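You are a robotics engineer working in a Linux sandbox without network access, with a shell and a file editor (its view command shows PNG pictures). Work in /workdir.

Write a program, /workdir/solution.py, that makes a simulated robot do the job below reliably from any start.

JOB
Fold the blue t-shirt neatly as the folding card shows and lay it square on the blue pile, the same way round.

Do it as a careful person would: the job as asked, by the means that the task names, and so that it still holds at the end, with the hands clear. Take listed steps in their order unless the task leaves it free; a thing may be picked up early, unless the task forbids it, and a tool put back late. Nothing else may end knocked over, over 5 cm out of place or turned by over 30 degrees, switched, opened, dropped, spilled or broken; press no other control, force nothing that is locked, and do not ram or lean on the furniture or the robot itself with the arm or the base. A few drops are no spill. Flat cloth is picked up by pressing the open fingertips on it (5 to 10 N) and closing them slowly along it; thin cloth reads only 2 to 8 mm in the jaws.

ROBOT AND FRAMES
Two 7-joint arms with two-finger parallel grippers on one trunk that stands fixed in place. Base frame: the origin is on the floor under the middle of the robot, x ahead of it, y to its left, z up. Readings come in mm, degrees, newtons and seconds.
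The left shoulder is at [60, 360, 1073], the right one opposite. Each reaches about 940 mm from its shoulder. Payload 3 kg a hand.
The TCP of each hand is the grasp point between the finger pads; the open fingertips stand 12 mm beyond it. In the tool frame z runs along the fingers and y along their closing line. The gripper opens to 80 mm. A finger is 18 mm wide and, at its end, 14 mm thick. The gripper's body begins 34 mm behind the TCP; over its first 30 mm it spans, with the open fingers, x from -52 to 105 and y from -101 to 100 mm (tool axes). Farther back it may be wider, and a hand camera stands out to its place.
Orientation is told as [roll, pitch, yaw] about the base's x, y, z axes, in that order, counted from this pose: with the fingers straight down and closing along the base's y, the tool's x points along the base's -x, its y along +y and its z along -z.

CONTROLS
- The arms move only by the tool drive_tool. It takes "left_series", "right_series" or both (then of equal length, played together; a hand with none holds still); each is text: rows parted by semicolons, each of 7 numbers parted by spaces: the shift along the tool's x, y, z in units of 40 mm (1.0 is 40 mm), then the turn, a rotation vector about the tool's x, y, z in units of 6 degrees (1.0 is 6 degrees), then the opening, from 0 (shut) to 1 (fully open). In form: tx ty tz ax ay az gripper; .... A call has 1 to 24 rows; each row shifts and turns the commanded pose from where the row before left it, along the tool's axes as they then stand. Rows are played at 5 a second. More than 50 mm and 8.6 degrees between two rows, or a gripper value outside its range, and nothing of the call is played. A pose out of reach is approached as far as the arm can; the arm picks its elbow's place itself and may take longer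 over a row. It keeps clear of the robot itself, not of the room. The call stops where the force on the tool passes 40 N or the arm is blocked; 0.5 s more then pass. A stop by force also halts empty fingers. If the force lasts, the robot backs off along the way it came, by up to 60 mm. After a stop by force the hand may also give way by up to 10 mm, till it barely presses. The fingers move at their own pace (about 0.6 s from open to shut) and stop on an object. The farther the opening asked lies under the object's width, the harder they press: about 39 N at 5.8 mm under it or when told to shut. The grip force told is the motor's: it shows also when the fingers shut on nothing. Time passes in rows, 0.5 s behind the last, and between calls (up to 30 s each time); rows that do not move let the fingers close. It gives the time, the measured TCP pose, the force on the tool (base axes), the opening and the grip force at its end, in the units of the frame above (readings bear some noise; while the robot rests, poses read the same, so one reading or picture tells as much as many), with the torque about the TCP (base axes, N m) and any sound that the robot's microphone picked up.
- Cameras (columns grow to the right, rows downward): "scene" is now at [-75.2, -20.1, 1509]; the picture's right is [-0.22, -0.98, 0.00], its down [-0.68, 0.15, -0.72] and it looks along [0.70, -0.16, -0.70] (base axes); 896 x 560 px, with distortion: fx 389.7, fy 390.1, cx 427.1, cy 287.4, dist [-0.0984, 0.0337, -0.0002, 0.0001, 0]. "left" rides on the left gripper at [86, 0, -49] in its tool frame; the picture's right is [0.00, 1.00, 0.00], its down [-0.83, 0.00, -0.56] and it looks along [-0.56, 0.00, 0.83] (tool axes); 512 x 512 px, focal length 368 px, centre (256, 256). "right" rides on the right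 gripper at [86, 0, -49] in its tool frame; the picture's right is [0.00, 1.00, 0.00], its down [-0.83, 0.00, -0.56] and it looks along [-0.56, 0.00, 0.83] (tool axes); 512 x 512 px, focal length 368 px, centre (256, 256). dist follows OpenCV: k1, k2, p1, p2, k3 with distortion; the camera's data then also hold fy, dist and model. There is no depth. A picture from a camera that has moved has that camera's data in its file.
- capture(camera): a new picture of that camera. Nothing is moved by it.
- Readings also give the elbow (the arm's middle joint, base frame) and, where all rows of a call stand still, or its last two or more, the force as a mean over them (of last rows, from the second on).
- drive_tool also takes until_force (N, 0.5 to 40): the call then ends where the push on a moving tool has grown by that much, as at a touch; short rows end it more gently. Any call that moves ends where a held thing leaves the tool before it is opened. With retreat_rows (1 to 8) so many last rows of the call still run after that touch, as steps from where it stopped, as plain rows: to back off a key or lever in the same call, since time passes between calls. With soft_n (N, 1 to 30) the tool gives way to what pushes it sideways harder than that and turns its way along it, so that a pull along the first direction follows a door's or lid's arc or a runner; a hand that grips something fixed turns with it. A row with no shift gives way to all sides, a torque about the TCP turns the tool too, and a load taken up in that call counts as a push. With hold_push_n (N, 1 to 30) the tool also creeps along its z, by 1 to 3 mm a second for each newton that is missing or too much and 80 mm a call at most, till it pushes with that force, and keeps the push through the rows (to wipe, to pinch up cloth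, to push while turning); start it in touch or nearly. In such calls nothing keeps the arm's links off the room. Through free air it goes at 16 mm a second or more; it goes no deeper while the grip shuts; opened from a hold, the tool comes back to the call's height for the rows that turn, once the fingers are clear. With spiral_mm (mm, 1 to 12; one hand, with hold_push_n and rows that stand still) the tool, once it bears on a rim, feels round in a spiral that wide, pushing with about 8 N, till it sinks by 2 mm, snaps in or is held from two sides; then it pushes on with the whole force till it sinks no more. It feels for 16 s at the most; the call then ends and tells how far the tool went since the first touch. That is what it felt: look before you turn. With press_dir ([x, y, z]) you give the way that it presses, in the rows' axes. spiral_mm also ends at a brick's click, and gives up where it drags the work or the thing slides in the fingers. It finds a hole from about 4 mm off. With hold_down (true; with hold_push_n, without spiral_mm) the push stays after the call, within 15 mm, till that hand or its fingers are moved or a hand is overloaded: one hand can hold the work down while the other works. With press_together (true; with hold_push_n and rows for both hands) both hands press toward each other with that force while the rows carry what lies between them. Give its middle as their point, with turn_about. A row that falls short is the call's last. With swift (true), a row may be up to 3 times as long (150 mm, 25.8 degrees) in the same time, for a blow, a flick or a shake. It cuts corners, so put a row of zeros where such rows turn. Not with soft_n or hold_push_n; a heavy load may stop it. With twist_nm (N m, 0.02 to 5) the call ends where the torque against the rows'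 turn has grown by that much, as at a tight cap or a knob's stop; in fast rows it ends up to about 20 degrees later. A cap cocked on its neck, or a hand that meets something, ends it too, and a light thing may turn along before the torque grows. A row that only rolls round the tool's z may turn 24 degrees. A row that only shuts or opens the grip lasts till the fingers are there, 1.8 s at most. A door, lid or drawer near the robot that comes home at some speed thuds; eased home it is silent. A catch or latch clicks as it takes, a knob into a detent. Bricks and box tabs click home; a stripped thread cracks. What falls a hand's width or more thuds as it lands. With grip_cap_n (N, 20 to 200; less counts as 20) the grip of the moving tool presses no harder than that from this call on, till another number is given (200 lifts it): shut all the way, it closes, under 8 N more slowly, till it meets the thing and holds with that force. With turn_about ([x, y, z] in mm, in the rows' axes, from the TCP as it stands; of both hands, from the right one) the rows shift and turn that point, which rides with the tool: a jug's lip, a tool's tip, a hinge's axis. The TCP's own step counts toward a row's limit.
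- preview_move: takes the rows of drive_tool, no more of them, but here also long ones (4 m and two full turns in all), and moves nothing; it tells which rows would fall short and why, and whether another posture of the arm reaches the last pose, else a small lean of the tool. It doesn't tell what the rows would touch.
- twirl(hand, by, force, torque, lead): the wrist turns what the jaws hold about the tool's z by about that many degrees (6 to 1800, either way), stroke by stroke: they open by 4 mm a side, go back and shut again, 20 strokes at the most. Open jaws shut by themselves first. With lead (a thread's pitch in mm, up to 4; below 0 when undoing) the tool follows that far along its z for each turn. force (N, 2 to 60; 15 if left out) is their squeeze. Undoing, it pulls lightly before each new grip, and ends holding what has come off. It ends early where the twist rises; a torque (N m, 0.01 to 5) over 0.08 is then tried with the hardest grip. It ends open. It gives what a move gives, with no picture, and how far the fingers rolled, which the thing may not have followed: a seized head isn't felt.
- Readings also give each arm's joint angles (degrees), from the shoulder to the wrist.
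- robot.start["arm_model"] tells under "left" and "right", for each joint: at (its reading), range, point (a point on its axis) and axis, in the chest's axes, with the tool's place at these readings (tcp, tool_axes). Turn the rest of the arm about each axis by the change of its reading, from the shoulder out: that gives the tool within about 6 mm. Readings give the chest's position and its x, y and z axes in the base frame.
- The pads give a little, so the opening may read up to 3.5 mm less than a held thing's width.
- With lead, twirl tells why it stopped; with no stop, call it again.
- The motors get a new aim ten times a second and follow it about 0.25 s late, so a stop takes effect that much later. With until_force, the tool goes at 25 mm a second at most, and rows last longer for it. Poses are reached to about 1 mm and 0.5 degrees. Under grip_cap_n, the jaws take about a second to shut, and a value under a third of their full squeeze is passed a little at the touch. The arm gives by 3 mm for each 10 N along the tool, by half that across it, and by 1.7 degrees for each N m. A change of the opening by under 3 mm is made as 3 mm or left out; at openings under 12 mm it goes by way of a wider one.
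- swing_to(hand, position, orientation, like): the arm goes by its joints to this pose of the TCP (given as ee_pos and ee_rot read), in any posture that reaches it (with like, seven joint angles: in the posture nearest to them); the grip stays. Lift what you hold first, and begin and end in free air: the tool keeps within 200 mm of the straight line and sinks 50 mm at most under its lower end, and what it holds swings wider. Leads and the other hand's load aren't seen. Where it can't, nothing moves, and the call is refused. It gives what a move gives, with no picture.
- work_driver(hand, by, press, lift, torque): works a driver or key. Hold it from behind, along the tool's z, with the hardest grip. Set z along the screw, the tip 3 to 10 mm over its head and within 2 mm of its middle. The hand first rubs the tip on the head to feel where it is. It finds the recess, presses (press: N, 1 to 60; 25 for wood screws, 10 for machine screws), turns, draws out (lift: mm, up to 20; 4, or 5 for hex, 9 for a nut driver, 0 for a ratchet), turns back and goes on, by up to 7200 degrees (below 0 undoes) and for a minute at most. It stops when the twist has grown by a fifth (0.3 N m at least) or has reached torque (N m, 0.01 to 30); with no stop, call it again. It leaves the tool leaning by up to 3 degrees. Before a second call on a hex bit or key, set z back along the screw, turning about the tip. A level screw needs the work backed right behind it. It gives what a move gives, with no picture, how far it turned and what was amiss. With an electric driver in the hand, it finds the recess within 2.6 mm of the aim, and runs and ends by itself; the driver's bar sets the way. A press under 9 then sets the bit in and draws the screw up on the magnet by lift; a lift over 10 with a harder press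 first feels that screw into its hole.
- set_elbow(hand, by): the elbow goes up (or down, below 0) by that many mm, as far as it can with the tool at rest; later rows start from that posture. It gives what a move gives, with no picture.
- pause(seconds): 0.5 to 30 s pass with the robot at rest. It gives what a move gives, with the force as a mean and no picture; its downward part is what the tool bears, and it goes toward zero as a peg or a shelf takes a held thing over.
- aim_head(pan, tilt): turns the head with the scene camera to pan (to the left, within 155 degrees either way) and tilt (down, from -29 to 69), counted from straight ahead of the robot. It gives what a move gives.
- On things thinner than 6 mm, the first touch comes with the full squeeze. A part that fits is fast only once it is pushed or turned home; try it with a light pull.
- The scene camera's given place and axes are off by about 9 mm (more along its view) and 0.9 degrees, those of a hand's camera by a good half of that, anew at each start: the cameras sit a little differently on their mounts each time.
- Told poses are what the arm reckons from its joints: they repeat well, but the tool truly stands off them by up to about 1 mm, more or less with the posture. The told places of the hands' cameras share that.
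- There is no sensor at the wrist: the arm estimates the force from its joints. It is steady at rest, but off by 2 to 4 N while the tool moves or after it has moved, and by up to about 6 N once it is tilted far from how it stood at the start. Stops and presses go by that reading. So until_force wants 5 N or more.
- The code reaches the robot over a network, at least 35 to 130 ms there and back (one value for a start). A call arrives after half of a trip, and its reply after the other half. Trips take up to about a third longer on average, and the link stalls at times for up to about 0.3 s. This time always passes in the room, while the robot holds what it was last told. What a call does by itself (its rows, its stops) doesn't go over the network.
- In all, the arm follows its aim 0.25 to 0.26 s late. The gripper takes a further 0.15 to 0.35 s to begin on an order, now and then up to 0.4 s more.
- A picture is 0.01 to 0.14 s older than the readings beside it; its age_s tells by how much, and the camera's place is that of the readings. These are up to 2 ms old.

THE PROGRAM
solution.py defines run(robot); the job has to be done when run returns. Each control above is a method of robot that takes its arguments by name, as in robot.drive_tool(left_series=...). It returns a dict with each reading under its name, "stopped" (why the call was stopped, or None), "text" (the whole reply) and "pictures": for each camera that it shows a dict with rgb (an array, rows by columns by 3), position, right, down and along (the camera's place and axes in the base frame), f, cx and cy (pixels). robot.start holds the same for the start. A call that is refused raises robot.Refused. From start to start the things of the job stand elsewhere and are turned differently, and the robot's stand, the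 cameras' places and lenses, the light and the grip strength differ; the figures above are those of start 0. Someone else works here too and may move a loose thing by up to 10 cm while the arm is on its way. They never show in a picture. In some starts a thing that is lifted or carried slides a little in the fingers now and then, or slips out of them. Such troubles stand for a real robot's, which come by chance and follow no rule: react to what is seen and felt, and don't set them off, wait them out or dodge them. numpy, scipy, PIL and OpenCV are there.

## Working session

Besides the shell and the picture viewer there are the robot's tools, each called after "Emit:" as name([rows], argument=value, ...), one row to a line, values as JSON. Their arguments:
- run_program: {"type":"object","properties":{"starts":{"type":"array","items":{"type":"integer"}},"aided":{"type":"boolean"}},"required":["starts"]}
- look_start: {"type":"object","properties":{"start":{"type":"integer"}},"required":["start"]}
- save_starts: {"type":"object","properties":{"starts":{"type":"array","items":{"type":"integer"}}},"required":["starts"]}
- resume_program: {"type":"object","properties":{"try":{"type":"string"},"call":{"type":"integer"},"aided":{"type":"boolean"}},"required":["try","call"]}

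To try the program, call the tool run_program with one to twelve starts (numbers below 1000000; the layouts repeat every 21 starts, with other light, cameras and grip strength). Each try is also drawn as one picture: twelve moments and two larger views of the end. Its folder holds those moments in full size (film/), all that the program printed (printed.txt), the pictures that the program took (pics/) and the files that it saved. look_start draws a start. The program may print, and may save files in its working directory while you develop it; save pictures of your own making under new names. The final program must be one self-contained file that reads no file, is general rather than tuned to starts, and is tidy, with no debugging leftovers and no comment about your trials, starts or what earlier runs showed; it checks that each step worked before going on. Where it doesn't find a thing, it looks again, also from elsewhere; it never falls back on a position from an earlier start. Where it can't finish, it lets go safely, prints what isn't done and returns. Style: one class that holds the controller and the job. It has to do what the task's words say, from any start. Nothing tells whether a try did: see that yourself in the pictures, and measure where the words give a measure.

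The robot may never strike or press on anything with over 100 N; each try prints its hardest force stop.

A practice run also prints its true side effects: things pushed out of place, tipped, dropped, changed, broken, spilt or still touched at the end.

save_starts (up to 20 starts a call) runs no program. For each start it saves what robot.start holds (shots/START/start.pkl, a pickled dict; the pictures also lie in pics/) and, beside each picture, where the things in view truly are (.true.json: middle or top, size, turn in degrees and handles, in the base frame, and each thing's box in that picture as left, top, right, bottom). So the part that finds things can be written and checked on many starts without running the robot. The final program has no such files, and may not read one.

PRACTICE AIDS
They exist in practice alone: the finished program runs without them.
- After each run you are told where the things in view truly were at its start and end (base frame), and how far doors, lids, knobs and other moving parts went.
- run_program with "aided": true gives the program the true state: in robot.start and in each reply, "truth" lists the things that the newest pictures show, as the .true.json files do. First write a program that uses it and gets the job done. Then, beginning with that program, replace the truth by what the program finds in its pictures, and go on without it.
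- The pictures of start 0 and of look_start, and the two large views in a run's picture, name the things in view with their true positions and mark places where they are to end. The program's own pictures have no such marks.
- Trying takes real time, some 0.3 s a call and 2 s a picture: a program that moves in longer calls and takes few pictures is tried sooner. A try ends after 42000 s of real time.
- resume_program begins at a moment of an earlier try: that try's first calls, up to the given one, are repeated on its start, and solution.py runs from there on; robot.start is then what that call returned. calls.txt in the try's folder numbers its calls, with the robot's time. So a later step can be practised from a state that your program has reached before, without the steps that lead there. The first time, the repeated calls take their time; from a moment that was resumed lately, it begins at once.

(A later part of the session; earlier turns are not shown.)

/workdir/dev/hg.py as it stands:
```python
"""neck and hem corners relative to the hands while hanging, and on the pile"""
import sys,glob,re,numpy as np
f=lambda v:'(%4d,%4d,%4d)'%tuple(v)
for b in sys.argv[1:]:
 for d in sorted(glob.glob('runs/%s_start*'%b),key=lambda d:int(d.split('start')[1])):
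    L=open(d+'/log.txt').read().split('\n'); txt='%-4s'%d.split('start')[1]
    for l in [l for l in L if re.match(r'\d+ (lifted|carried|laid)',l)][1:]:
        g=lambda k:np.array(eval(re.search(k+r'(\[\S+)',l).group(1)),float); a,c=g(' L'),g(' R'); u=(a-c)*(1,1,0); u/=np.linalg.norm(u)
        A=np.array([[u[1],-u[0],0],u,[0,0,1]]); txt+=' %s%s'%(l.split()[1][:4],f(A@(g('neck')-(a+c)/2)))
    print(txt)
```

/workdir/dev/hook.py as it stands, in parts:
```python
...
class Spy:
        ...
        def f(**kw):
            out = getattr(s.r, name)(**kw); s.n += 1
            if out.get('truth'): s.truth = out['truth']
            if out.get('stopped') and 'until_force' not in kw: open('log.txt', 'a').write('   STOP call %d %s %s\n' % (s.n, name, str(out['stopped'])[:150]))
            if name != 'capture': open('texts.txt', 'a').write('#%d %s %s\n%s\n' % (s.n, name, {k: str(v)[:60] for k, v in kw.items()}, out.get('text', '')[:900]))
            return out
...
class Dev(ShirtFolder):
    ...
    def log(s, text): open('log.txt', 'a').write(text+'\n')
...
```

```bash
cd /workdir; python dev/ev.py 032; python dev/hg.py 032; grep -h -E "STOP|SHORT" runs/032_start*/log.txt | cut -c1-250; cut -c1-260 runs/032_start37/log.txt
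```

```text
36   1 1 54 6 268 6         med 25 p99 40 top 40 up 15 | near -192/-199 neck 157, -1 | left 139/148 right 157/165
runs/032_start37 unfinished
38   1 1 70 6 268 6         med 20 p99 34 top 41 up 20 | near -191/-198 neck 161, 18 | left 143/151 right 152/159
39   1 1 54 13 268 6        med 25 p99 44 top 39 up 14 | near -190/-204 neck 153, 11 | left 149/153 right 139/141
40   1 1 62 13 268 6        med 19 p99 55 top 41 up 22 | near -188/-193 neck 163, -5 | left 135/143 right 146/157
41   1 1 70 13 268 6        med 19 p99 54 top 40 up 21 | near -192/-198 neck 162, 14 | left 146/151 right 141/149
42   1 1 54 6 261 10        med 19 p99 37 top 44 up 25 | near -188/-200 neck 174,  1 | left 149/160 right 140/158
43   1 1 62 6 261 10        med 22 p99 46 top 39 up 17 | near -188/-198 neck 161, 14 | left 143/147 right 142/155
44   1 1 70 6 261 10        med 22 p99 38 top 44 up 22 | near -195/-201 neck 153, -4 | left 142/155 right 142/147
45   1 1 54 13 261 10       med 25 p99 55 top 44 up 19 | near -197/-210 neck 171,  1 | left 140/150 right 142/143
46   1 1 62 13 261 10       med 20 p99 40 top 41 up 20 | near -190/-200 neck 167,  8 | left 145/159 right 143/153
47   1 1 70 13 261 10       med 20 p99 36 top 35 up 14 | near -194/-208 neck 159, -5 | left 144/155 right 144/148
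36   lift(  21,   8,-334) laid(-287,  15, -34) lift(  22,  16,-324) carr(  55,  21,-317) laid( 310,   8, -30)
37  
38   lift(  16,  18,-344) laid(-299,  26, -33) lift(   3,  30,-327) carr( -15,  29,-317) laid( 314,  31, -33)
39   lift(  25, -19,-341) laid(-295,  -4, -35) lift(   7,  10,-329) carr(  19,  17,-328) laid( 307,  13, -34)
40   lift(  22,  -5,-341) laid(-289,   8, -36) lift(  19,   5,-334) carr(  23,  14,-327) laid( 316,   5, -33)
41   lift(  -4,   1,-341) laid(-301,  12, -36) lift(   3,  18,-335) carr(   0,  21,-332) laid( 318,  19, -31)
42   lift(  35, -21,-340) laid(-298, -10, -34) lift(  21,   2,-337) carr(  11,   7,-334) laid( 327,   3, -33)
43   lift(  32,  18,-340) laid(-295,  17, -36) lift(   8,  19,-330) carr(  46,  29,-322) laid( 311,  25, -32)
44   lift(  -9, -15,-333) laid(-282, -13, -34) lift(  12,   2,-327) carr(  23,   3,-327) laid( 307,   4, -31)
45   lift(  -9,  -9,-350) laid(-302,   4, -35) lift(  16,   0,-343) carr(   5,   6,-340) laid( 324,  11, -32)
46   lift(  37,   3,-341) laid(-298,  11, -35) lift(   6,  15,-331) carr(  18,  16,-329) laid( 318,  13, -33)
47   lift(  20, -24,-340) laid(-299, -12, -36) lift(  23,   7,-331) carr(  36,   9,-329) laid( 314,   3, -32)
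   STOP call 103 drive_tool stopped in row 3 (right hand): the held thing left the tool; the commanded pose is now the measured one
   STOP call 35 drive_tool stopped in row 12 (right hand): the held thing left the tool; the commanded pose is now the measured one
   SHORT call 35 {'left': ([499.0, 283.0, 777.0], [630.0, 266.0, 870.0]), 'right': ([387.0, -251.0, 777.0], [518.0, -269.0, 869.0])} stopped in row 12 (right hand): the held thing left the tool; the commanded pose is now the measured onestopped in ro
   STOP call 124 drive_tool stopped in row 3 (right hand): the held thing left the tool; the commanded pose is now the measured one
   STOP call 109 drive_tool stopped in row 3 (left hand): the held thing left the tool; the commanded pose is now the measured one
   STOP call 108 drive_tool stopped in row 3 (right hand): the held thing left the tool; the commanded pose is now the measured one
   STOP call 112 drive_tool stopped in row 3 (right hand): the held thing left the tool; the commanded pose is now the measured one
{'joints': 1, 'stereo': 1, 'pace': 62, 'skew': 6, 'out': 268, 'lag': 6}
23 == get_ready t21.1 L[649,287,900] w80.2 R[593,-308,1033] w80.2 J[35,24,-29,118,16,43,-4][9,19,-5,96,4,95,3] own[[792,125,755],[765,109,742],[854,-31,771],[636,-207,751]] neck[809,-300,747] o0.32 top796 box[[835,-397,760],[778,139,744],[590,70,756],[760,-411
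   found [560.0, 559.0]
29 over t25.6 L[793,97,761] w30.8 R[647,-202,757] w30.8 J[22,69,-5,54,5,56,-68][17,40,-2,112,3,28,9] F1,1 @07:56
30 pressed t26.6 L[794,97,759] w30.8 R[647,-202,755] w30.8 J[22,70,-5,54,5,57,-68][17,40,-2,112,3,28,10] F4,4 @07:57
33 pinched t32.3 L[795,97,759] w3.4 R[648,-201,755] w1.9 J[22,70,-5,53,5,57,-68][17,40,-2,112,3,28,10] F6,6 @07:59
33 == take_side t32.3 L[795,97,759] w3.4 R[648,-201,755] w1.9 J[22,70,-5,53,5,57,-68][17,40,-2,112,3,28,10] own[[795,124,757],[777,112,741],[854,-31,771],[647,-204,741]] neck[808,-299,747] o0.31 top796 box[[827,-397,762],[791,133,751],[599,83,757],[752,-405,74
   found ((([794.1, 120.9]), ([ 633. , -188.3]), 18.703426202010412), 5.287644435234833)
34 hanging t35.9 L[643,183,1488] w3.0 R[640,-362,1488] w1.9 J[23,-4,-2,79,-16,64,-67][11,-11,-9,87,-3,59,-89] F[2,-1,-2][1,2,0] own[[645,211,1488],[692,240,1042],[666,-149,796],[650,-345,1465]] neck[689,-331,1099] o0.10 top1489 @08:01
   STOP call 35 drive_tool stopped in row 12 (right hand): the held thing left the tool; the commanded pose is now the measured one
   SHORT call 35 {'left': ([499.0, 283.0, 777.0], [630.0, 266.0, 870.0]), 'right': ([387.0, -251.0, 777.0], [518.0, -269.0, 869.0])} stopped in row 12 (right hand): the held thing left the tool; the commanded pose is now the measured onestopped in row 12 (righ
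Traceback (most recent call last):
  File "solution.py", line 941, in logged
    try: step()
         ~~~~^^
  File "solution.py", line 627, in spread
    self.follow([self.side_pose(*point) for point in way], step=140)
    ~~~~~~~~~~~^^^^^^^^^^^^^^^^^^^^^^^^^^^^^^^^^^^^^^^^^^^^^^^^^^^^^
  File "solution.py", line 195, in follow
    self.move(**{h: [pose[h] for pose in poses] for h in HANDS}, **options)
    ~~~~~~~~~^^^^^^^^^^^^^^^^^^^^^^^^^^^^^^^^^^^^^^^^^^^^^^^^^^^^^^^^^^^^^^
  File "solution.py", line 191, in move
    self.play({h: r[1:] for h, r in rows.items()}, **options)
    ~~~~~~~~~^^^^^^^^^^^^^^^^^^^^^^^^^^^^^^^^^^^^^^^^^^^^^^^^
  File "solution.py", line 157, in play
    raise self.Failed(f"a move was cut short ({self.state['stopped'] or 'out of reach'})")
<run_path>.ShirtFolder.Failed: a move was cut short (stopped in row 12 (right hand): the held thing left the tool; the commanded pose is now the measured one)

38 == spread FAILED t49.9 L[733,266,941] w79.8 R[620,-269,941] w80.2 J[7,25,2,110,-6,30,-77][18,9,-9,134,-4,21,-77] own[[777,285,765],[917,244,741],[760,-150,741],[531,-173,716]] neck[850,-324,742] o0.62 top786 box[[983,214,744],[687,299,742],[523,-178,714],[9
40 == final t53.0 L[733,266,940] w79.8 R[711,-421,935] w80.2 J[7,25,2,110,-6,30,-77][19,30,-20,102,-28,54,109] own[[777,285,765],[917,244,741],[760,-150,741],[531,-173,716]] neck[850,-324,742] o0.62 top786 box[[983,214,744],[687,299,742],[523,-178,714],[921,-3
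edge 559.5 table 740.8
```

```bash
cd /workdir; O=c python dev/s.py 032 "foldhem+" 4 260 480,900,-400,400,750; O=d python dev/s.py 032 "layonpile+" 6 300 490,890,-60,420,755
```

```text
(no output)
```

View /workdir/pics/a.jpg

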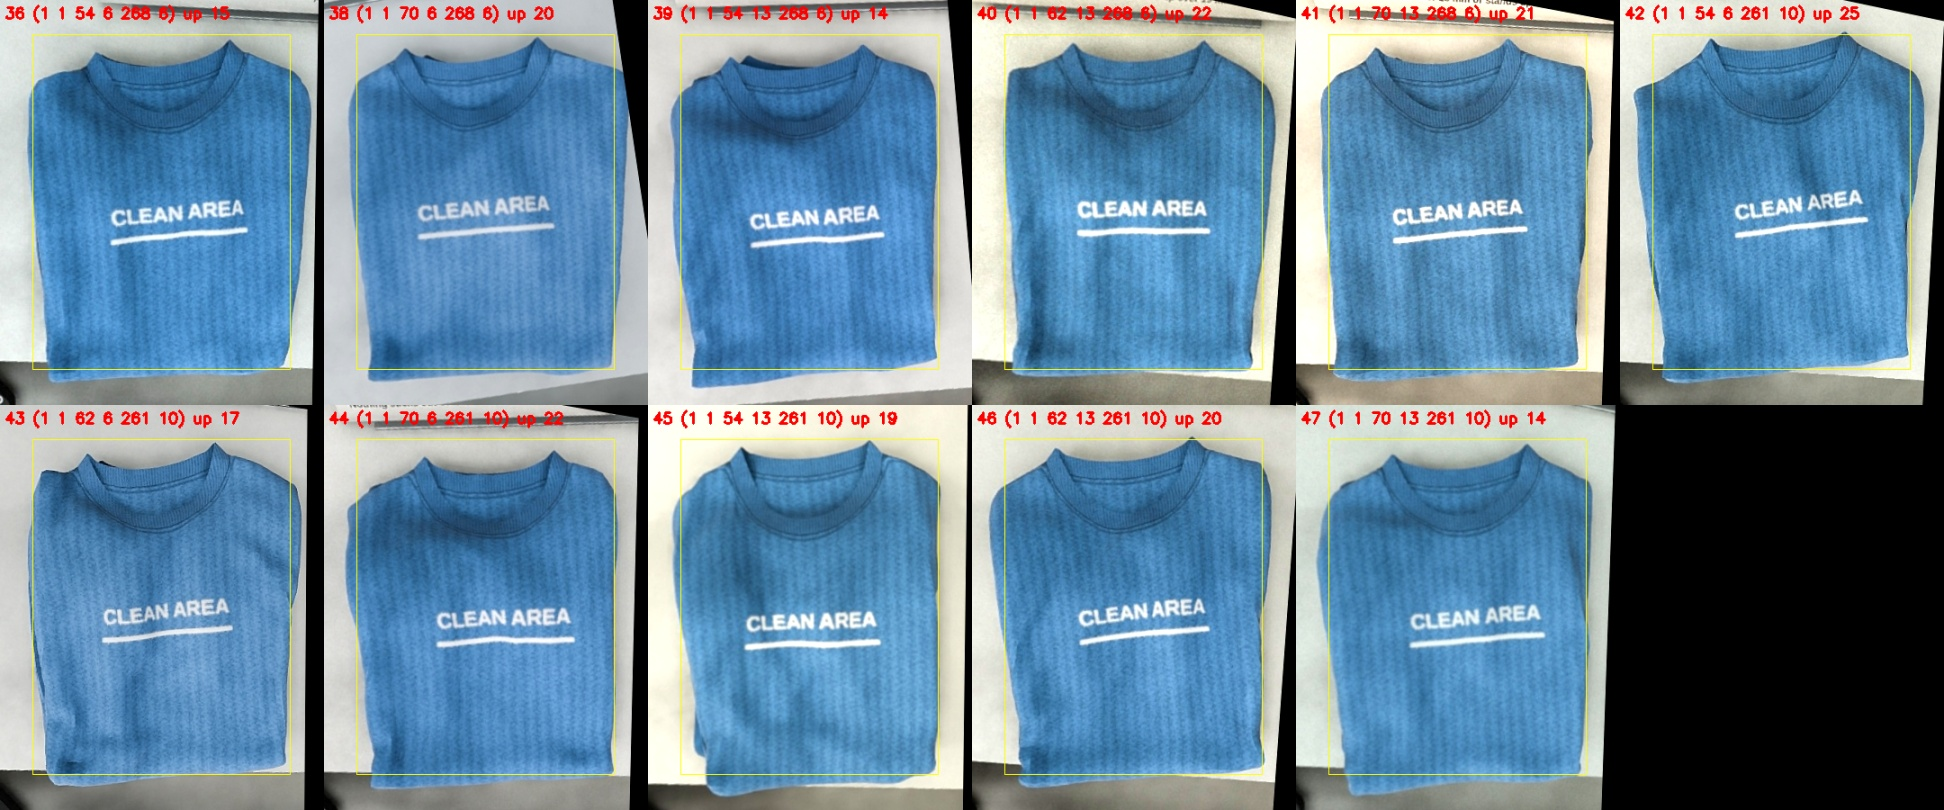

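View /workdir/pics/d.jpg

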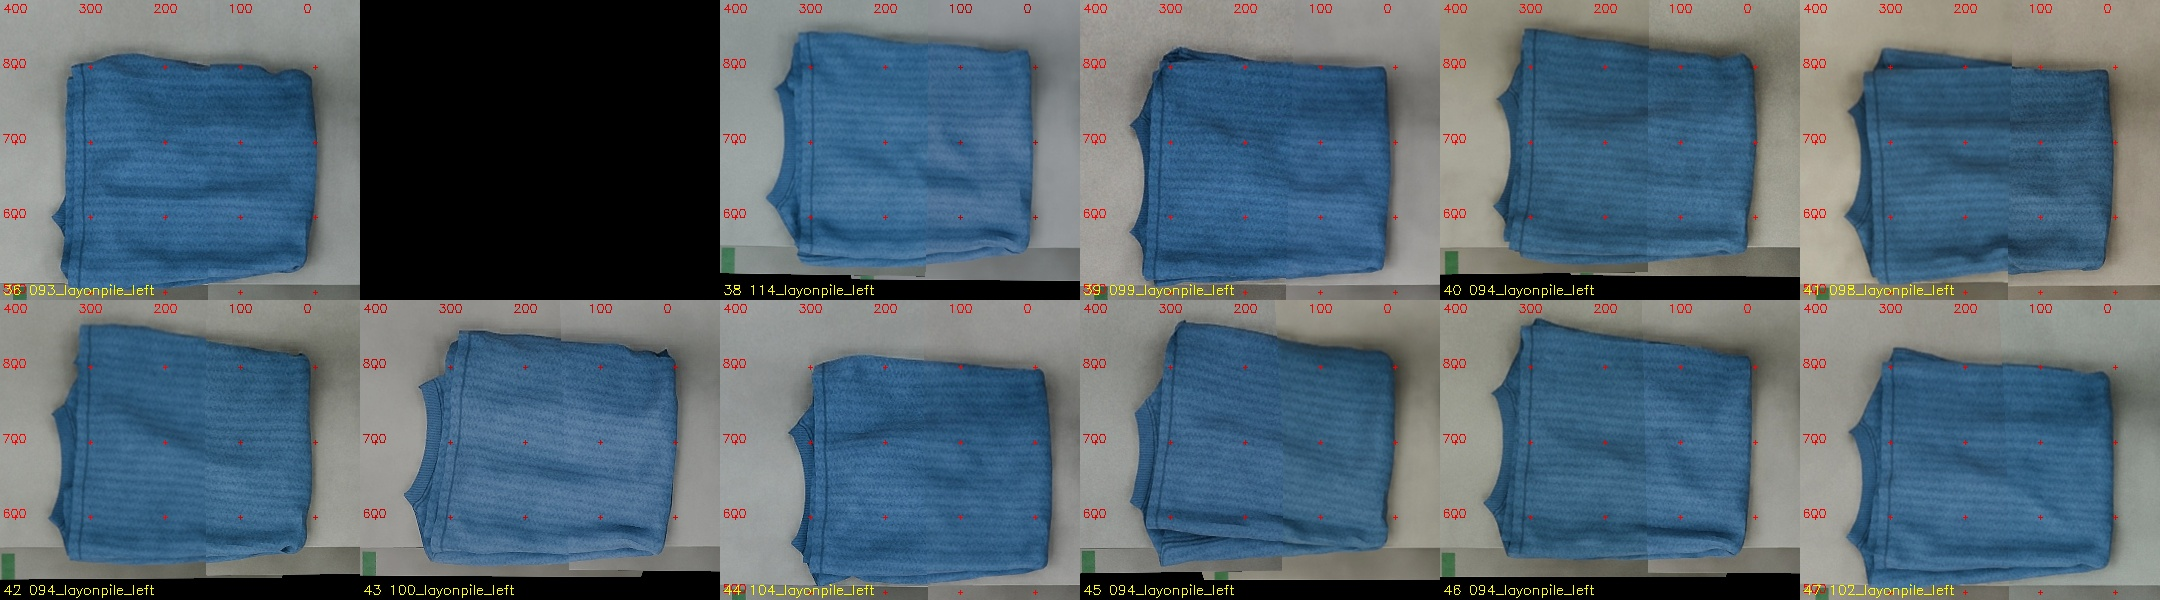

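View /workdir/pics/b.jpg

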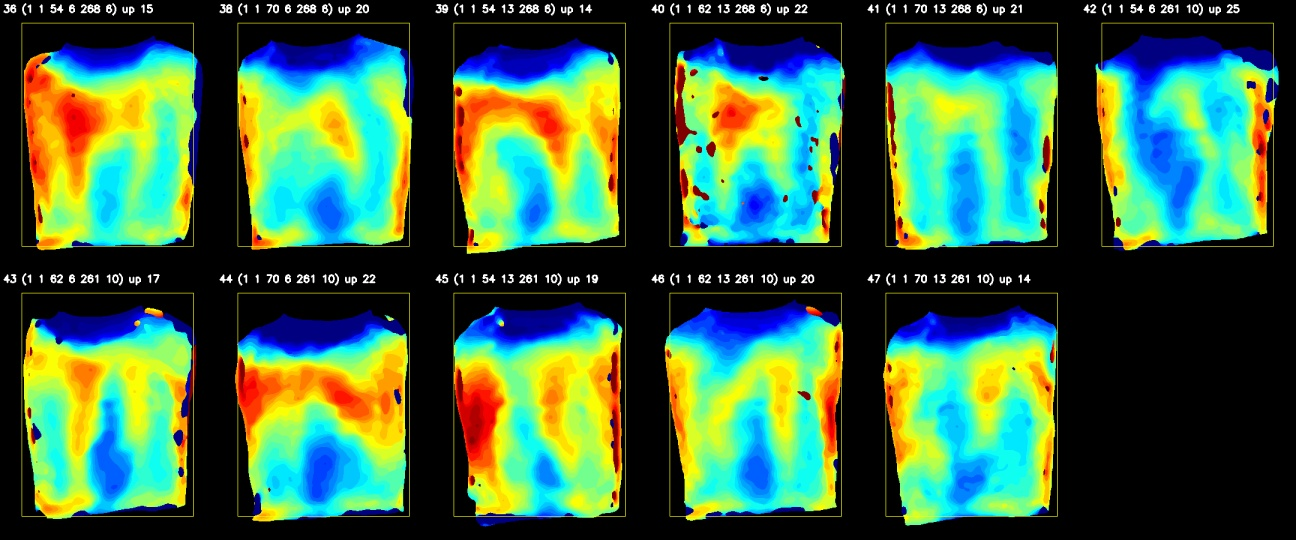

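```bash
cd /workdir; grep -A32 "^#35 " runs/032_start37/texts.txt | grep -E "force|width|stopped|time" | cut -c1-300; for d in runs/032_start* runs/031_start*; do grep -E " hanging| spread t" $d/log.txt | sed -E 's/J\[[^ ]* //; s/neck.*//' | tr '\n' ' ' | sed -E 's/own\[\[[^]]*\],\[[^]]*\],\[[^]]*\],/cuff/g' | cut -c1-250; echo; done
```

```text
time: 39.2
left_force: [1.4, -0.1, -1.4]
left_grip_width: 3.0
left_grip_force: 32.0
right_force: [-0.3, -1.2, 0.3]
right_grip_width: 0.4
right_grip_force: 0.1
stopped in row 12 (right hand): the held thing left the
#36 drive_tool {'until_force': '15', 'left_series': '0.0015 0.8146 0.2367 0.0000 0.0000 0.0000 0.0000; 0.0015 0.8', 'right_series': '-0.0015 -0.8146 0.2367 0.0000 0.0000 0.0000 0.0000; -0.0015 '}
time: 46.4
left_force: [0.8, -0.7, -0.2]
left_grip_width: 3.0
left_grip_force: 32.3
34 hanging t35.3 L[637,178,1486] w2.2 R[646,-363,1487] w2.4 F[-1,-1,0][-1,1,-1] cuff[656,-372,1477]]  35 spread t39.0 L[501,287,777] w2.2 R[387,-249,776] w2.4 cuff[387,-258,761]]  35 == spread t39.0 L[501,287,777] w2.2 R[387,-249,776] w2.4 cuff[387,-

34 hanging t35.9 L[643,183,1488] w3.0 R[640,-362,1488] w1.9 F[2,-1,-2][1,2,0] cuff[650,-345,1465]]  

53 hanging t56.4 L[640,181,1485] w2.5 R[641,-365,1486] w2.1 F[-1,-1,0][1,0,-1] cuff[645,-379,1483]]  54 spread t60.0 L[501,282,775] w2.5 R[386,-248,776] w2.1 cuff[387,-262,770]]  54 == spread t60.0 L[501,282,775] w2.5 R[386,-248,776] w2.1 cuff[387,-2

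34 hanging t37.6 L[638,182,1486] w2.5 R[644,-361,1489] w2.7 F[1,-5,-3][0,0,1] cuff[654,-367,1479]]  35 spread t41.9 L[500,285,777] w2.5 R[385,-254,777] w2.6 cuff[386,-259,762]]  35 == spread t41.9 L[500,285,777] w2.5 R[385,-254,777] w2.6 cuff[386,-25

34 hanging t36.8 L[639,185,1487] w3.8 R[645,-365,1487] w2.3 F[1,-2,0][-2,-2,-1] cuff[654,-374,1478]]  35 spread t40.3 L[500,284,776] w3.5 R[387,-249,777] w2.3 cuff[388,-258,764]]  35 == spread t40.3 L[500,284,776] w3.5 R[387,-249,777] w2.3 cuff[388,-

34 hanging t35.9 L[644,184,1488] w2.4 R[643,-362,1488] w2.2 F[-2,0,2][3,0,0] cuff[652,-368,1480]]  35 spread t39.6 L[499,286,777] w2.4 R[385,-252,777] w1.9 cuff[385,-258,764]]  35 == spread t39.6 L[499,286,777] w2.4 R[385,-252,777] w1.9 cuff[385,-258

34 hanging t38.4 L[639,178,1486] w2.1 R[640,-361,1488] w2.4 F[0,0,0][-2,0,1] cuff[650,-371,1479]]  35 spread t42.6 L[504,284,776] w2.1 R[391,-250,775] w2.4 cuff[391,-260,760]]  35 == spread t42.6 L[504,284,776] w2.1 R[391,-250,775] w2.4 cuff[391,-260

34 hanging t31.7 L[636,185,1487] w2.8 R[644,-363,1487] w1.6 F[0,-1,1][-1,-1,0] cuff[654,-371,1478]]  35 spread t35.2 L[500,284,777] w2.8 R[388,-249,778] w1.6 cuff[388,-256,764]]  35 == spread t35.2 L[500,284,777] w2.8 R[388,-249,778] w1.6 cuff[388,-2

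34 hanging t35.0 L[639,183,1488] w3.1 R[643,-364,1487] w1.8 F[0,0,-1][1,0,-3] cuff[653,-373,1478]]  35 spread t39.2 L[503,281,775] w3.1 R[387,-250,776] w1.8 cuff[388,-259,762]]  35 == spread t39.2 L[503,281,775] w3.1 R[387,-250,776] w1.8 cuff[388,-25

34 hanging t33.0 L[639,183,1485] w2.0 R[642,-362,1486] w2.0 F[0,0,-1][1,-2,-3] cuff[652,-370,1477]]  35 spread t37.2 L[501,286,777] w2.0 R[390,-250,776] w2.0 cuff[391,-258,762]]  35 == spread t37.2 L[501,286,777] w2.0 R[390,-250,776] w2.0 cuff[391,-2

34 hanging t37.7 L[643,183,1486] w3.1 R[640,-364,1488] w2.2 F[-4,0,0][1,2,-1] cuff[650,-376,1478]]  35 spread t42.0 L[503,285,776] w3.1 R[388,-250,777] w2.2 cuff[388,-262,762]]  35 == spread t42.0 L[503,285,776] w3.1 R[388,-250,777] w2.2 cuff[388,-26

34 hanging t35.6 L[637,181,1486] w2.3 R[639,-360,1489] w1.3 F[-1,-2,0][0,0,0] cuff[649,-371,1479]]  35 spread t39.3 L[502,282,776] w2.3 R[390,-250,775] w1.3 cuff[390,-261,760]]  35 == spread t39.3 L[502,282,776] w2.3 R[390,-250,775] w1.3 cuff[390,-26

34 hanging t35.5 L[643,184,1487] w2.0 R[642,-364,1487] w2.4 F[2,0,-1][0,-1,1] cuff[653,-367,1476]]  35 spread t39.7 L[500,287,777] w2.0 R[387,-252,776] w2.5 cuff[387,-255,761]]  35 == spread t39.7 L[500,287,777] w2.0 R[387,-252,776] w2.5 cuff[387,-25

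34 hanging t37.2 L[638,186,1487] w3.3 R[644,-363,1487] w2.3 F[0,-1,-3][-1,1,-1] cuff[654,-371,1478]]  35 spread t40.9 L[501,283,777] w3.0 R[389,-252,776] w2.3 cuff[389,-260,763]]  35 == spread t40.9 L[501,283,777] w3.0 R[389,-252,776] w2.3 cuff[389,-

34 hanging t33.8 L[638,182,1486] w3.5 R[642,-361,1488] w2.3 F[1,2,-1][-1,-2,-4] cuff[652,-370,1478]]  35 spread t38.0 L[501,281,776] w3.5 R[386,-252,777] w2.3 cuff[387,-261,762]]  35 == spread t38.0 L[501,281,776] w3.5 R[386,-252,777] w2.3 cuff[387,-

34 hanging t35.1 L[639,181,1487] w2.7 R[641,-364,1487] w2.7 F[2,-1,0][0,-1,-2] cuff[650,-371,1479]]  35 spread t38.7 L[497,281,776] w2.5 R[386,-250,776] w2.7 cuff[387,-258,763]]  35 == spread t38.7 L[497,281,776] w2.5 R[386,-250,776] w2.7 cuff[387,-2

53 hanging t50.1 L[639,184,1486] w2.7 R[643,-364,1487] w3.0 F[-2,-2,-2][0,2,0] cuff[653,-367,1477]]  54 spread t53.8 L[502,284,776] w2.6 R[386,-253,776] w3.0 cuff[387,-255,762]]  54 == spread t53.8 L[502,284,776] w2.6 R[386,-253,776] w3.0 cuff[387,-2

53 hanging t54.9 L[640,182,1486] w2.9 R[640,-364,1487] w3.2 F[0,0,-1][1,1,-2] cuff[648,-365,1480]]  54 spread t58.6 L[500,284,777] w2.9 R[391,-255,775] w3.0 cuff[392,-257,765]]  54 == spread t58.6 L[500,284,777] w2.9 R[391,-255,775] w3.0 cuff[392,-25

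34 hanging t37.5 L[644,183,1488] w4.0 R[642,-362,1489] w2.5 F[0,-1,-1][-3,5,0] cuff[651,-367,1480]]  35 spread t41.2 L[502,280,776] w4.0 R[390,-250,776] w2.5 cuff[390,-255,762]]  35 == spread t41.2 L[502,280,776] w4.0 R[390,-250,776] w2.5 cuff[390,-2

34 hanging t35.7 L[641,180,1487] w2.5 R[641,-360,1488] w2.3 F[-1,-2,-3][0,-1,0] cuff[651,-366,1478]]  35 spread t39.3 L[501,283,776] w2.3 R[385,-251,777] w2.3 cuff[386,-257,763]]  35 == spread t39.3 L[501,283,776] w2.3 R[385,-251,777] w2.3 cuff[386,-

34 hanging t35.2 L[640,179,1487] w3.8 R[645,-362,1488] w2.4 F[1,-1,-3][-2,1,-1] cuff[656,-365,1477]]  35 spread t38.9 L[498,284,778] w3.6 R[390,-250,776] w2.4 cuff[391,-253,761]]  35 == spread t38.9 L[498,284,778] w3.6 R[390,-250,776] w2.4 cuff[391,-

34 hanging t38.3 L[640,178,1488] w3.5 R[643,-365,1487] w2.8 F[-4,0,-3][3,0,-1] cuff[652,-370,1477]]  35 spread t42.6 L[503,283,776] w3.4 R[389,-256,775] w2.6 cuff[390,-260,762]]  35 == spread t42.6 L[503,283,776] w3.4 R[389,-256,775] w2.6 cuff[390,-2

34 hanging t35.4 L[639,179,1487] w3.1 R[640,-361,1488] w2.3 F[2,-4,-2][2,1,-1] cuff[649,-367,1479]]  35 spread t39.6 L[503,282,777] w3.1 R[388,-252,776] w2.3 cuff[389,-257,763]]  35 == spread t39.6 L[503,282,777] w3.1 R[388,-252,776] w2.3 cuff[389,-2

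34 hanging t37.1 L[639,182,1486] w3.1 R[641,-362,1489] w2.3 F[0,-3,0][2,2,-1] cuff[651,-372,1479]]  35 spread t41.4 L[500,283,777] w2.9 R[385,-248,778] w2.3 cuff[386,-258,763]]  35 == spread t41.4 L[500,283,777] w2.9 R[385,-248,778] w2.3 cuff[386,-25
```

View /workdir/runs/032_start37/film.png

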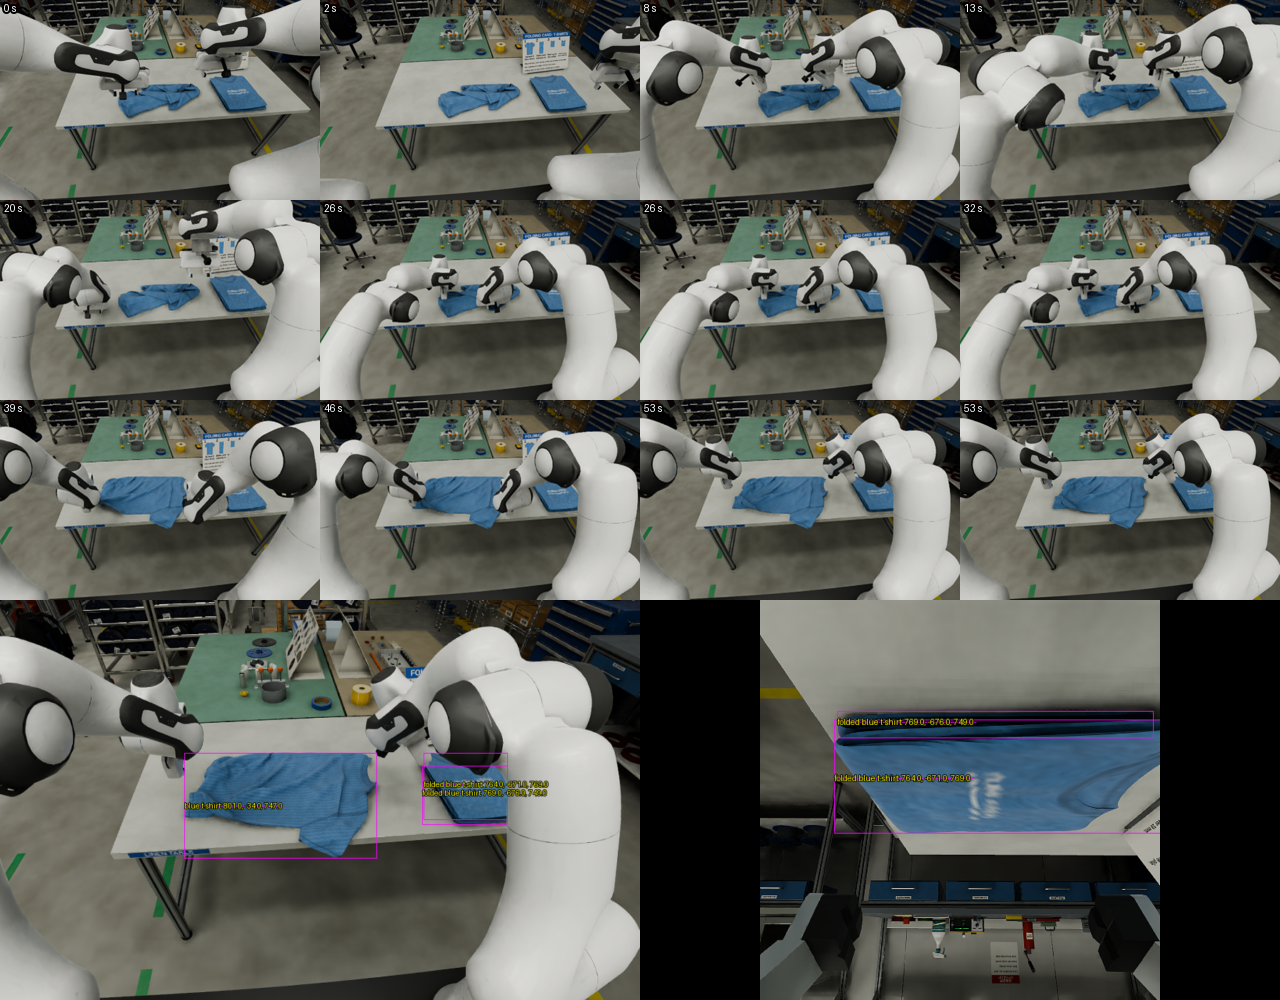

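```bash
cd /workdir; cat > /tmp/q.py <<'E'
import glob,re,numpy as np
for d in sorted(glob.glob('runs/03[012]_start*')):
    L=open(d+'/log.txt').read().split('\n'); g=lambda l,k:np.array(eval(re.search(k+r'(\[\S+)',l).group(1)),float)
    a=[l for l in L if '== get_ready' in l][0]; i=[i for i,l in enumerate(L) if '== take_side' in l][0]; b=L[i]; (cn,cf,t),m=eval(L[i+1][9:]); h=[l for l in L if ' hanging' in l][0]
    c,s=np.cos(np.radians(t)),np.sin(np.radians(t)); A=np.array([[c,s],[-s,c]]); f=lambda v:'%4.0f%4.0f'%tuple(A@v[:2])
    v=g(a,'own')[3]
    print(d[5:],'turn %3.0f'%t,'tip-v',f(cf-v[:2]),'tcp-v',f(g(b,' R')-v),'after',f(g(b,'own')[3]-g(b,' R')),'hang',(g(h,'own')[3]-g(h,' R')),re.findall(r'w(\d\S*)',b)[:2],'| hem',(g(h,'own')[0]-g(h,' L')),'n',sum(' pinched' in l for l in L[:i]))
E
python /tmp/q.py; cd runs; for s in 37 38 40; do grep -A14 "^#34 " 032_start$s/texts.txt | grep grip_force; done; cat 032_start37/calls.txt | sed -n 28,38p | cut -c1-200
```

```text
left_grip_force: 32.0
left_grip_force: 36.7
left_grip_force: 6.6
28 24.4 s capture
29 25.6 s drive_tool
30 26.6 s drive_tool
31 32.3 s drive_tool
32 32.4 s capture
33 32.5 s capture
34 35.9 s drive_tool
35 39.2 s drive_tool
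36 46.4 s drive_tool
37 48.0 s drive_tool
38 49.9 s drive_toolTraceback (most recent call last):
  File "/tmp/q.py", line 4, in <module>
    a=[l for l in L if '== get_ready' in l][0]; i=[i for i,l in enumerate(L) if '== take_side' in l][0]; b=L[i]; (cn,cf,t),m=eval(L[i+1][9:]); h=[l for l in L if ' hanging' in l][0]
      ~~~~~~~~~~~~~~~~~~~~~~~~~~~~~~~~~~~~~^^^
IndexError: list index out of range
```

```bash
cd /workdir; python dev/s.py 032 "pinched_right@0" 6 300
```

```text
(no output)
```

```bash
cd /workdir; sed -i 's/03\[012\]/03[12]/' /tmp/q.py; python /tmp/q.py; for d in runs/032_start*; do echo $d $(grep -E "^(left|right)_grip_force" $d/texts.txt | awk '{if($2>3)printf "%s ", $2}' | cut -c1-120); done
```

```text
031_start24 turn  10 tip-v    4  19 tcp-v   13   1 after   -3   1 hang [ 11.  -3. -11.] ['3.0', '2.9'] | hem [17. 20. -9.] n 1
031_start25 turn  18 tip-v    3  20 tcp-v   14   3 after   -9   1 hang [10. -8. -9.] ['3.3', '3.0'] | hem [ 4. 28. -3.] n 1
031_start26 turn  15 tip-v    4  20 tcp-v   13   4 after  -10   2 hang [ 10.  -9. -10.] ['3.9', '3.1'] | hem [ 2. 26.  1.] n 1
031_start27 turn  12 tip-v    3  21 tcp-v   13   4 after   -8   1 hang [ 9. -7. -8.] ['2.9', '3.5'] | hem [  8.  25. -10.] n 1
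031_start28 turn   8 tip-v   -2  13 tcp-v    7  -3 after   -0  -1 hang [ 10.  -3. -10.] ['2.9', '3.5'] | hem [ 5. 24. -2.] n 2
031_start29 turn  17 tip-v    1  19 tcp-v   10   2 after   -3   1 hang [ 8. -1. -7.] ['3.0', '3.6'] | hem [ 6. 22.  0.] n 2
031_start30 turn  15 tip-v    3  19 tcp-v   13   2 after   -7   2 hang [ 9. -5. -9.] ['4.3', '3.2'] | hem [ 1. 27.  0.] n 1
031_start31 turn   9 tip-v    5  19 tcp-v   14   2 after   -7   1 hang [ 10.  -6. -10.] ['2.9', '2.7'] | hem [15. 21. -8.] n 1
031_start32 turn  16 tip-v    2  20 tcp-v   11   3 after   -3   1 hang [ 11.  -3. -11.] ['4.2', '2.8'] | hem [ 1. 27.  0.] n 1
031_start33 turn   7 tip-v    4  21 tcp-v   14   4 after   -5   1 hang [  9.  -5. -10.] ['3.7', '3.1'] | hem [15. 13.  2.] n 1
031_start34 turn  17 tip-v    4  21 tcp-v   14   4 after   -5  -0 hang [ 9. -6. -9.] ['3.1', '3.1'] | hem [ 5. 29. -4.] n 1
031_start35 turn  11 tip-v    4  21 tcp-v   13   5 after  -10   2 hang [ 10. -10. -10.] ['3.1', '3.2'] | hem [ 5. 29. -2.] n 1
032_start36 turn  12 tip-v    4  18 tcp-v   13   2 after   -8   2 hang [ 10.  -9. -10.] ['2.2', '3.0'] | hem [ 0. 28. -8.] n 1
032_start37 turn  19 tip-v    3  19 tcp-v   13   2 after   -2  -3 hang [ 10.  17. -23.] ['3.4', '1.9'] | hem [ 2. 28.  0.] n 1
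032_start38 turn  12 tip-v    0  19 tcp-v   10   2 after  -14   4 hang [  4. -14.  -3.] ['2.9', '2.9'] | hem [ 8. 25.  2.] n 2
032_start39 turn   5 tip-v    4  21 tcp-v   14   5 after   -7  -0 hang [ 10.  -6. -10.] ['2.5', '3.2'] | hem [ 5. 24. -4.] n 1
032_start40 turn  16 tip-v    3  23 tcp-v   14   4 after   -8   0 hang [ 9. -9. -9.] ['4.1', '3.5'] | hem [-2. 20.  1.] n 1
032_start41 turn   5 tip-v    3  19 tcp-v   12   2 after   -8   4 hang [ 9. -6. -8.] ['2.7', '3.8'] | hem [ 2. 24. -3.] n 1
032_start42 turn  14 tip-v    4  21 tcp-v   14   4 after  -10   1 hang [ 10. -10.  -9.] ['2.4', '3.5'] | hem [ 2. 26. -3.] n 1
032_start43 turn   9 tip-v    4  21 tcp-v   15   4 after   -7   1 hang [10. -8. -9.] ['3.2', '2.0'] | hem [ 2. 17.  0.] n 1
032_start44 turn  10 tip-v    3  21 tcp-v   13   4 after   -9   2 hang [10. -9. -9.] ['3.1', '3.4'] | hem [ 3. 26. -1.] n 1
032_start45 turn  10 tip-v    4  20 tcp-v   15   3 after   -8   2 hang [10. -8. -9.] ['2.0', '2.4'] | hem [12. 20. -7.] n 1
032_start46 turn  19 tip-v    5  20 tcp-v   14   4 after  -12   2 hang [ 10. -12. -10.] ['3.1', '2.5'] | hem [ 1. 25.  0.] n 1
032_start47 turn  14 tip-v    4  20 tcp-v   12   3 after   -9   2 hang [ 10. -11. -10.] ['2.3', '3.4'] | hem [ 3. 23. -2.] n 1
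runs/032_start36 32.9 8.1 32.8 5.6 33.2 5.6 32.6 5.2 27.0 33.7 26.8 32.8 26.5 33.2 26.1 32.8 6.9 4.8 4.9 5.0 14.9 4.6 14.4 4.7 13.5 31.6
runs/032_start37 31.8 4.8 32.0 5.0 32.0 32.3
runs/032_start38 37.5 37.0 36.7 36.7 37.7 3.1 36.9 37.1 36.9 36.7 37.2 36.9 37.4 37.2 36.7 37.4 37.1 36.7 37.1 37.2 14.6 14.3 13.9 13.9 9
runs/032_start39 19.9 5.3 19.5 4.1 19.9 4.1 20.1 3.7 20.1 20.4 20.4 19.9 20.3 20.0 20.0 20.6 17.5 16.3 17.0 16.5 20.0 16.5 19.9 15.8 20.2
runs/032_start40 7.3 5.7 6.6 4.4 5.2 3.8 5.3 3.8 22.1 21.7 22.2 22.0 22.1 22.4 21.9 21.7 19.0 17.9 17.9 17.8 20.8 17.6 19.3 17.6 18.6 17.
runs/032_start41 20.2 4.0 20.0 19.6 19.9 20.0 20.9 20.0 20.2 19.5 20.3 20.1 20.0 19.7 19.8 20.3 8.8 8.8 8.3 8.6 6.1 8.3 6.0 7.9 6.0 8.0 3
runs/032_start42 22.1 6.1 21.8 3.9 22.1 3.6 21.5 3.4 22.2 21.8 22.0 21.7 21.9 22.1 21.8 21.8 19.2 18.8 18.0 18.4 18.3 18.1 17.8 18.2 17.8
runs/032_start43 40.3 40.8 40.4 41.2 41.2 40.9 41.3 41.2 41.4 41.0 40.9 41.1 41.5 41.7 40.9 41.2 7.2 6.7 7.1 6.7 41.2 6.7 41.4 6.9 6.5 6.
runs/032_start44 39.9 6.4 39.9 39.9 39.7 39.6 39.8 39.8 39.6 39.7 39.9 39.0 39.9 40.1 39.4 40.4 31.2 31.2 11.5 10.1 10.2 10.9 13.7 10.2 1
runs/032_start45 41.0 41.2 41.0 40.8 41.2 40.8 41.1 40.8 40.7 40.8 41.2 40.9 40.4 41.0 41.0 41.2 31.4 30.5 30.3 30.3 40.7 30.6 41.1 29.8
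runs/032_start46 38.3 15.5 37.8 15.3 37.6 14.5 38.0 14.9 38.2 37.7 37.4 38.3 38.1 37.4 37.8 38.5 11.1 10.3 10.1 10.6 13.5 9.9 12.7 9.2 12
runs/032_start47 36.9 5.6 36.6 37.1 37.1 37.2 36.9 37.0 37.4 37.0 37.2 37.3 37.0 36.4 36.7 37.2 11.1 9.7 9.8 10.5 11.3 10.2 10.5 9.5 9.3
```

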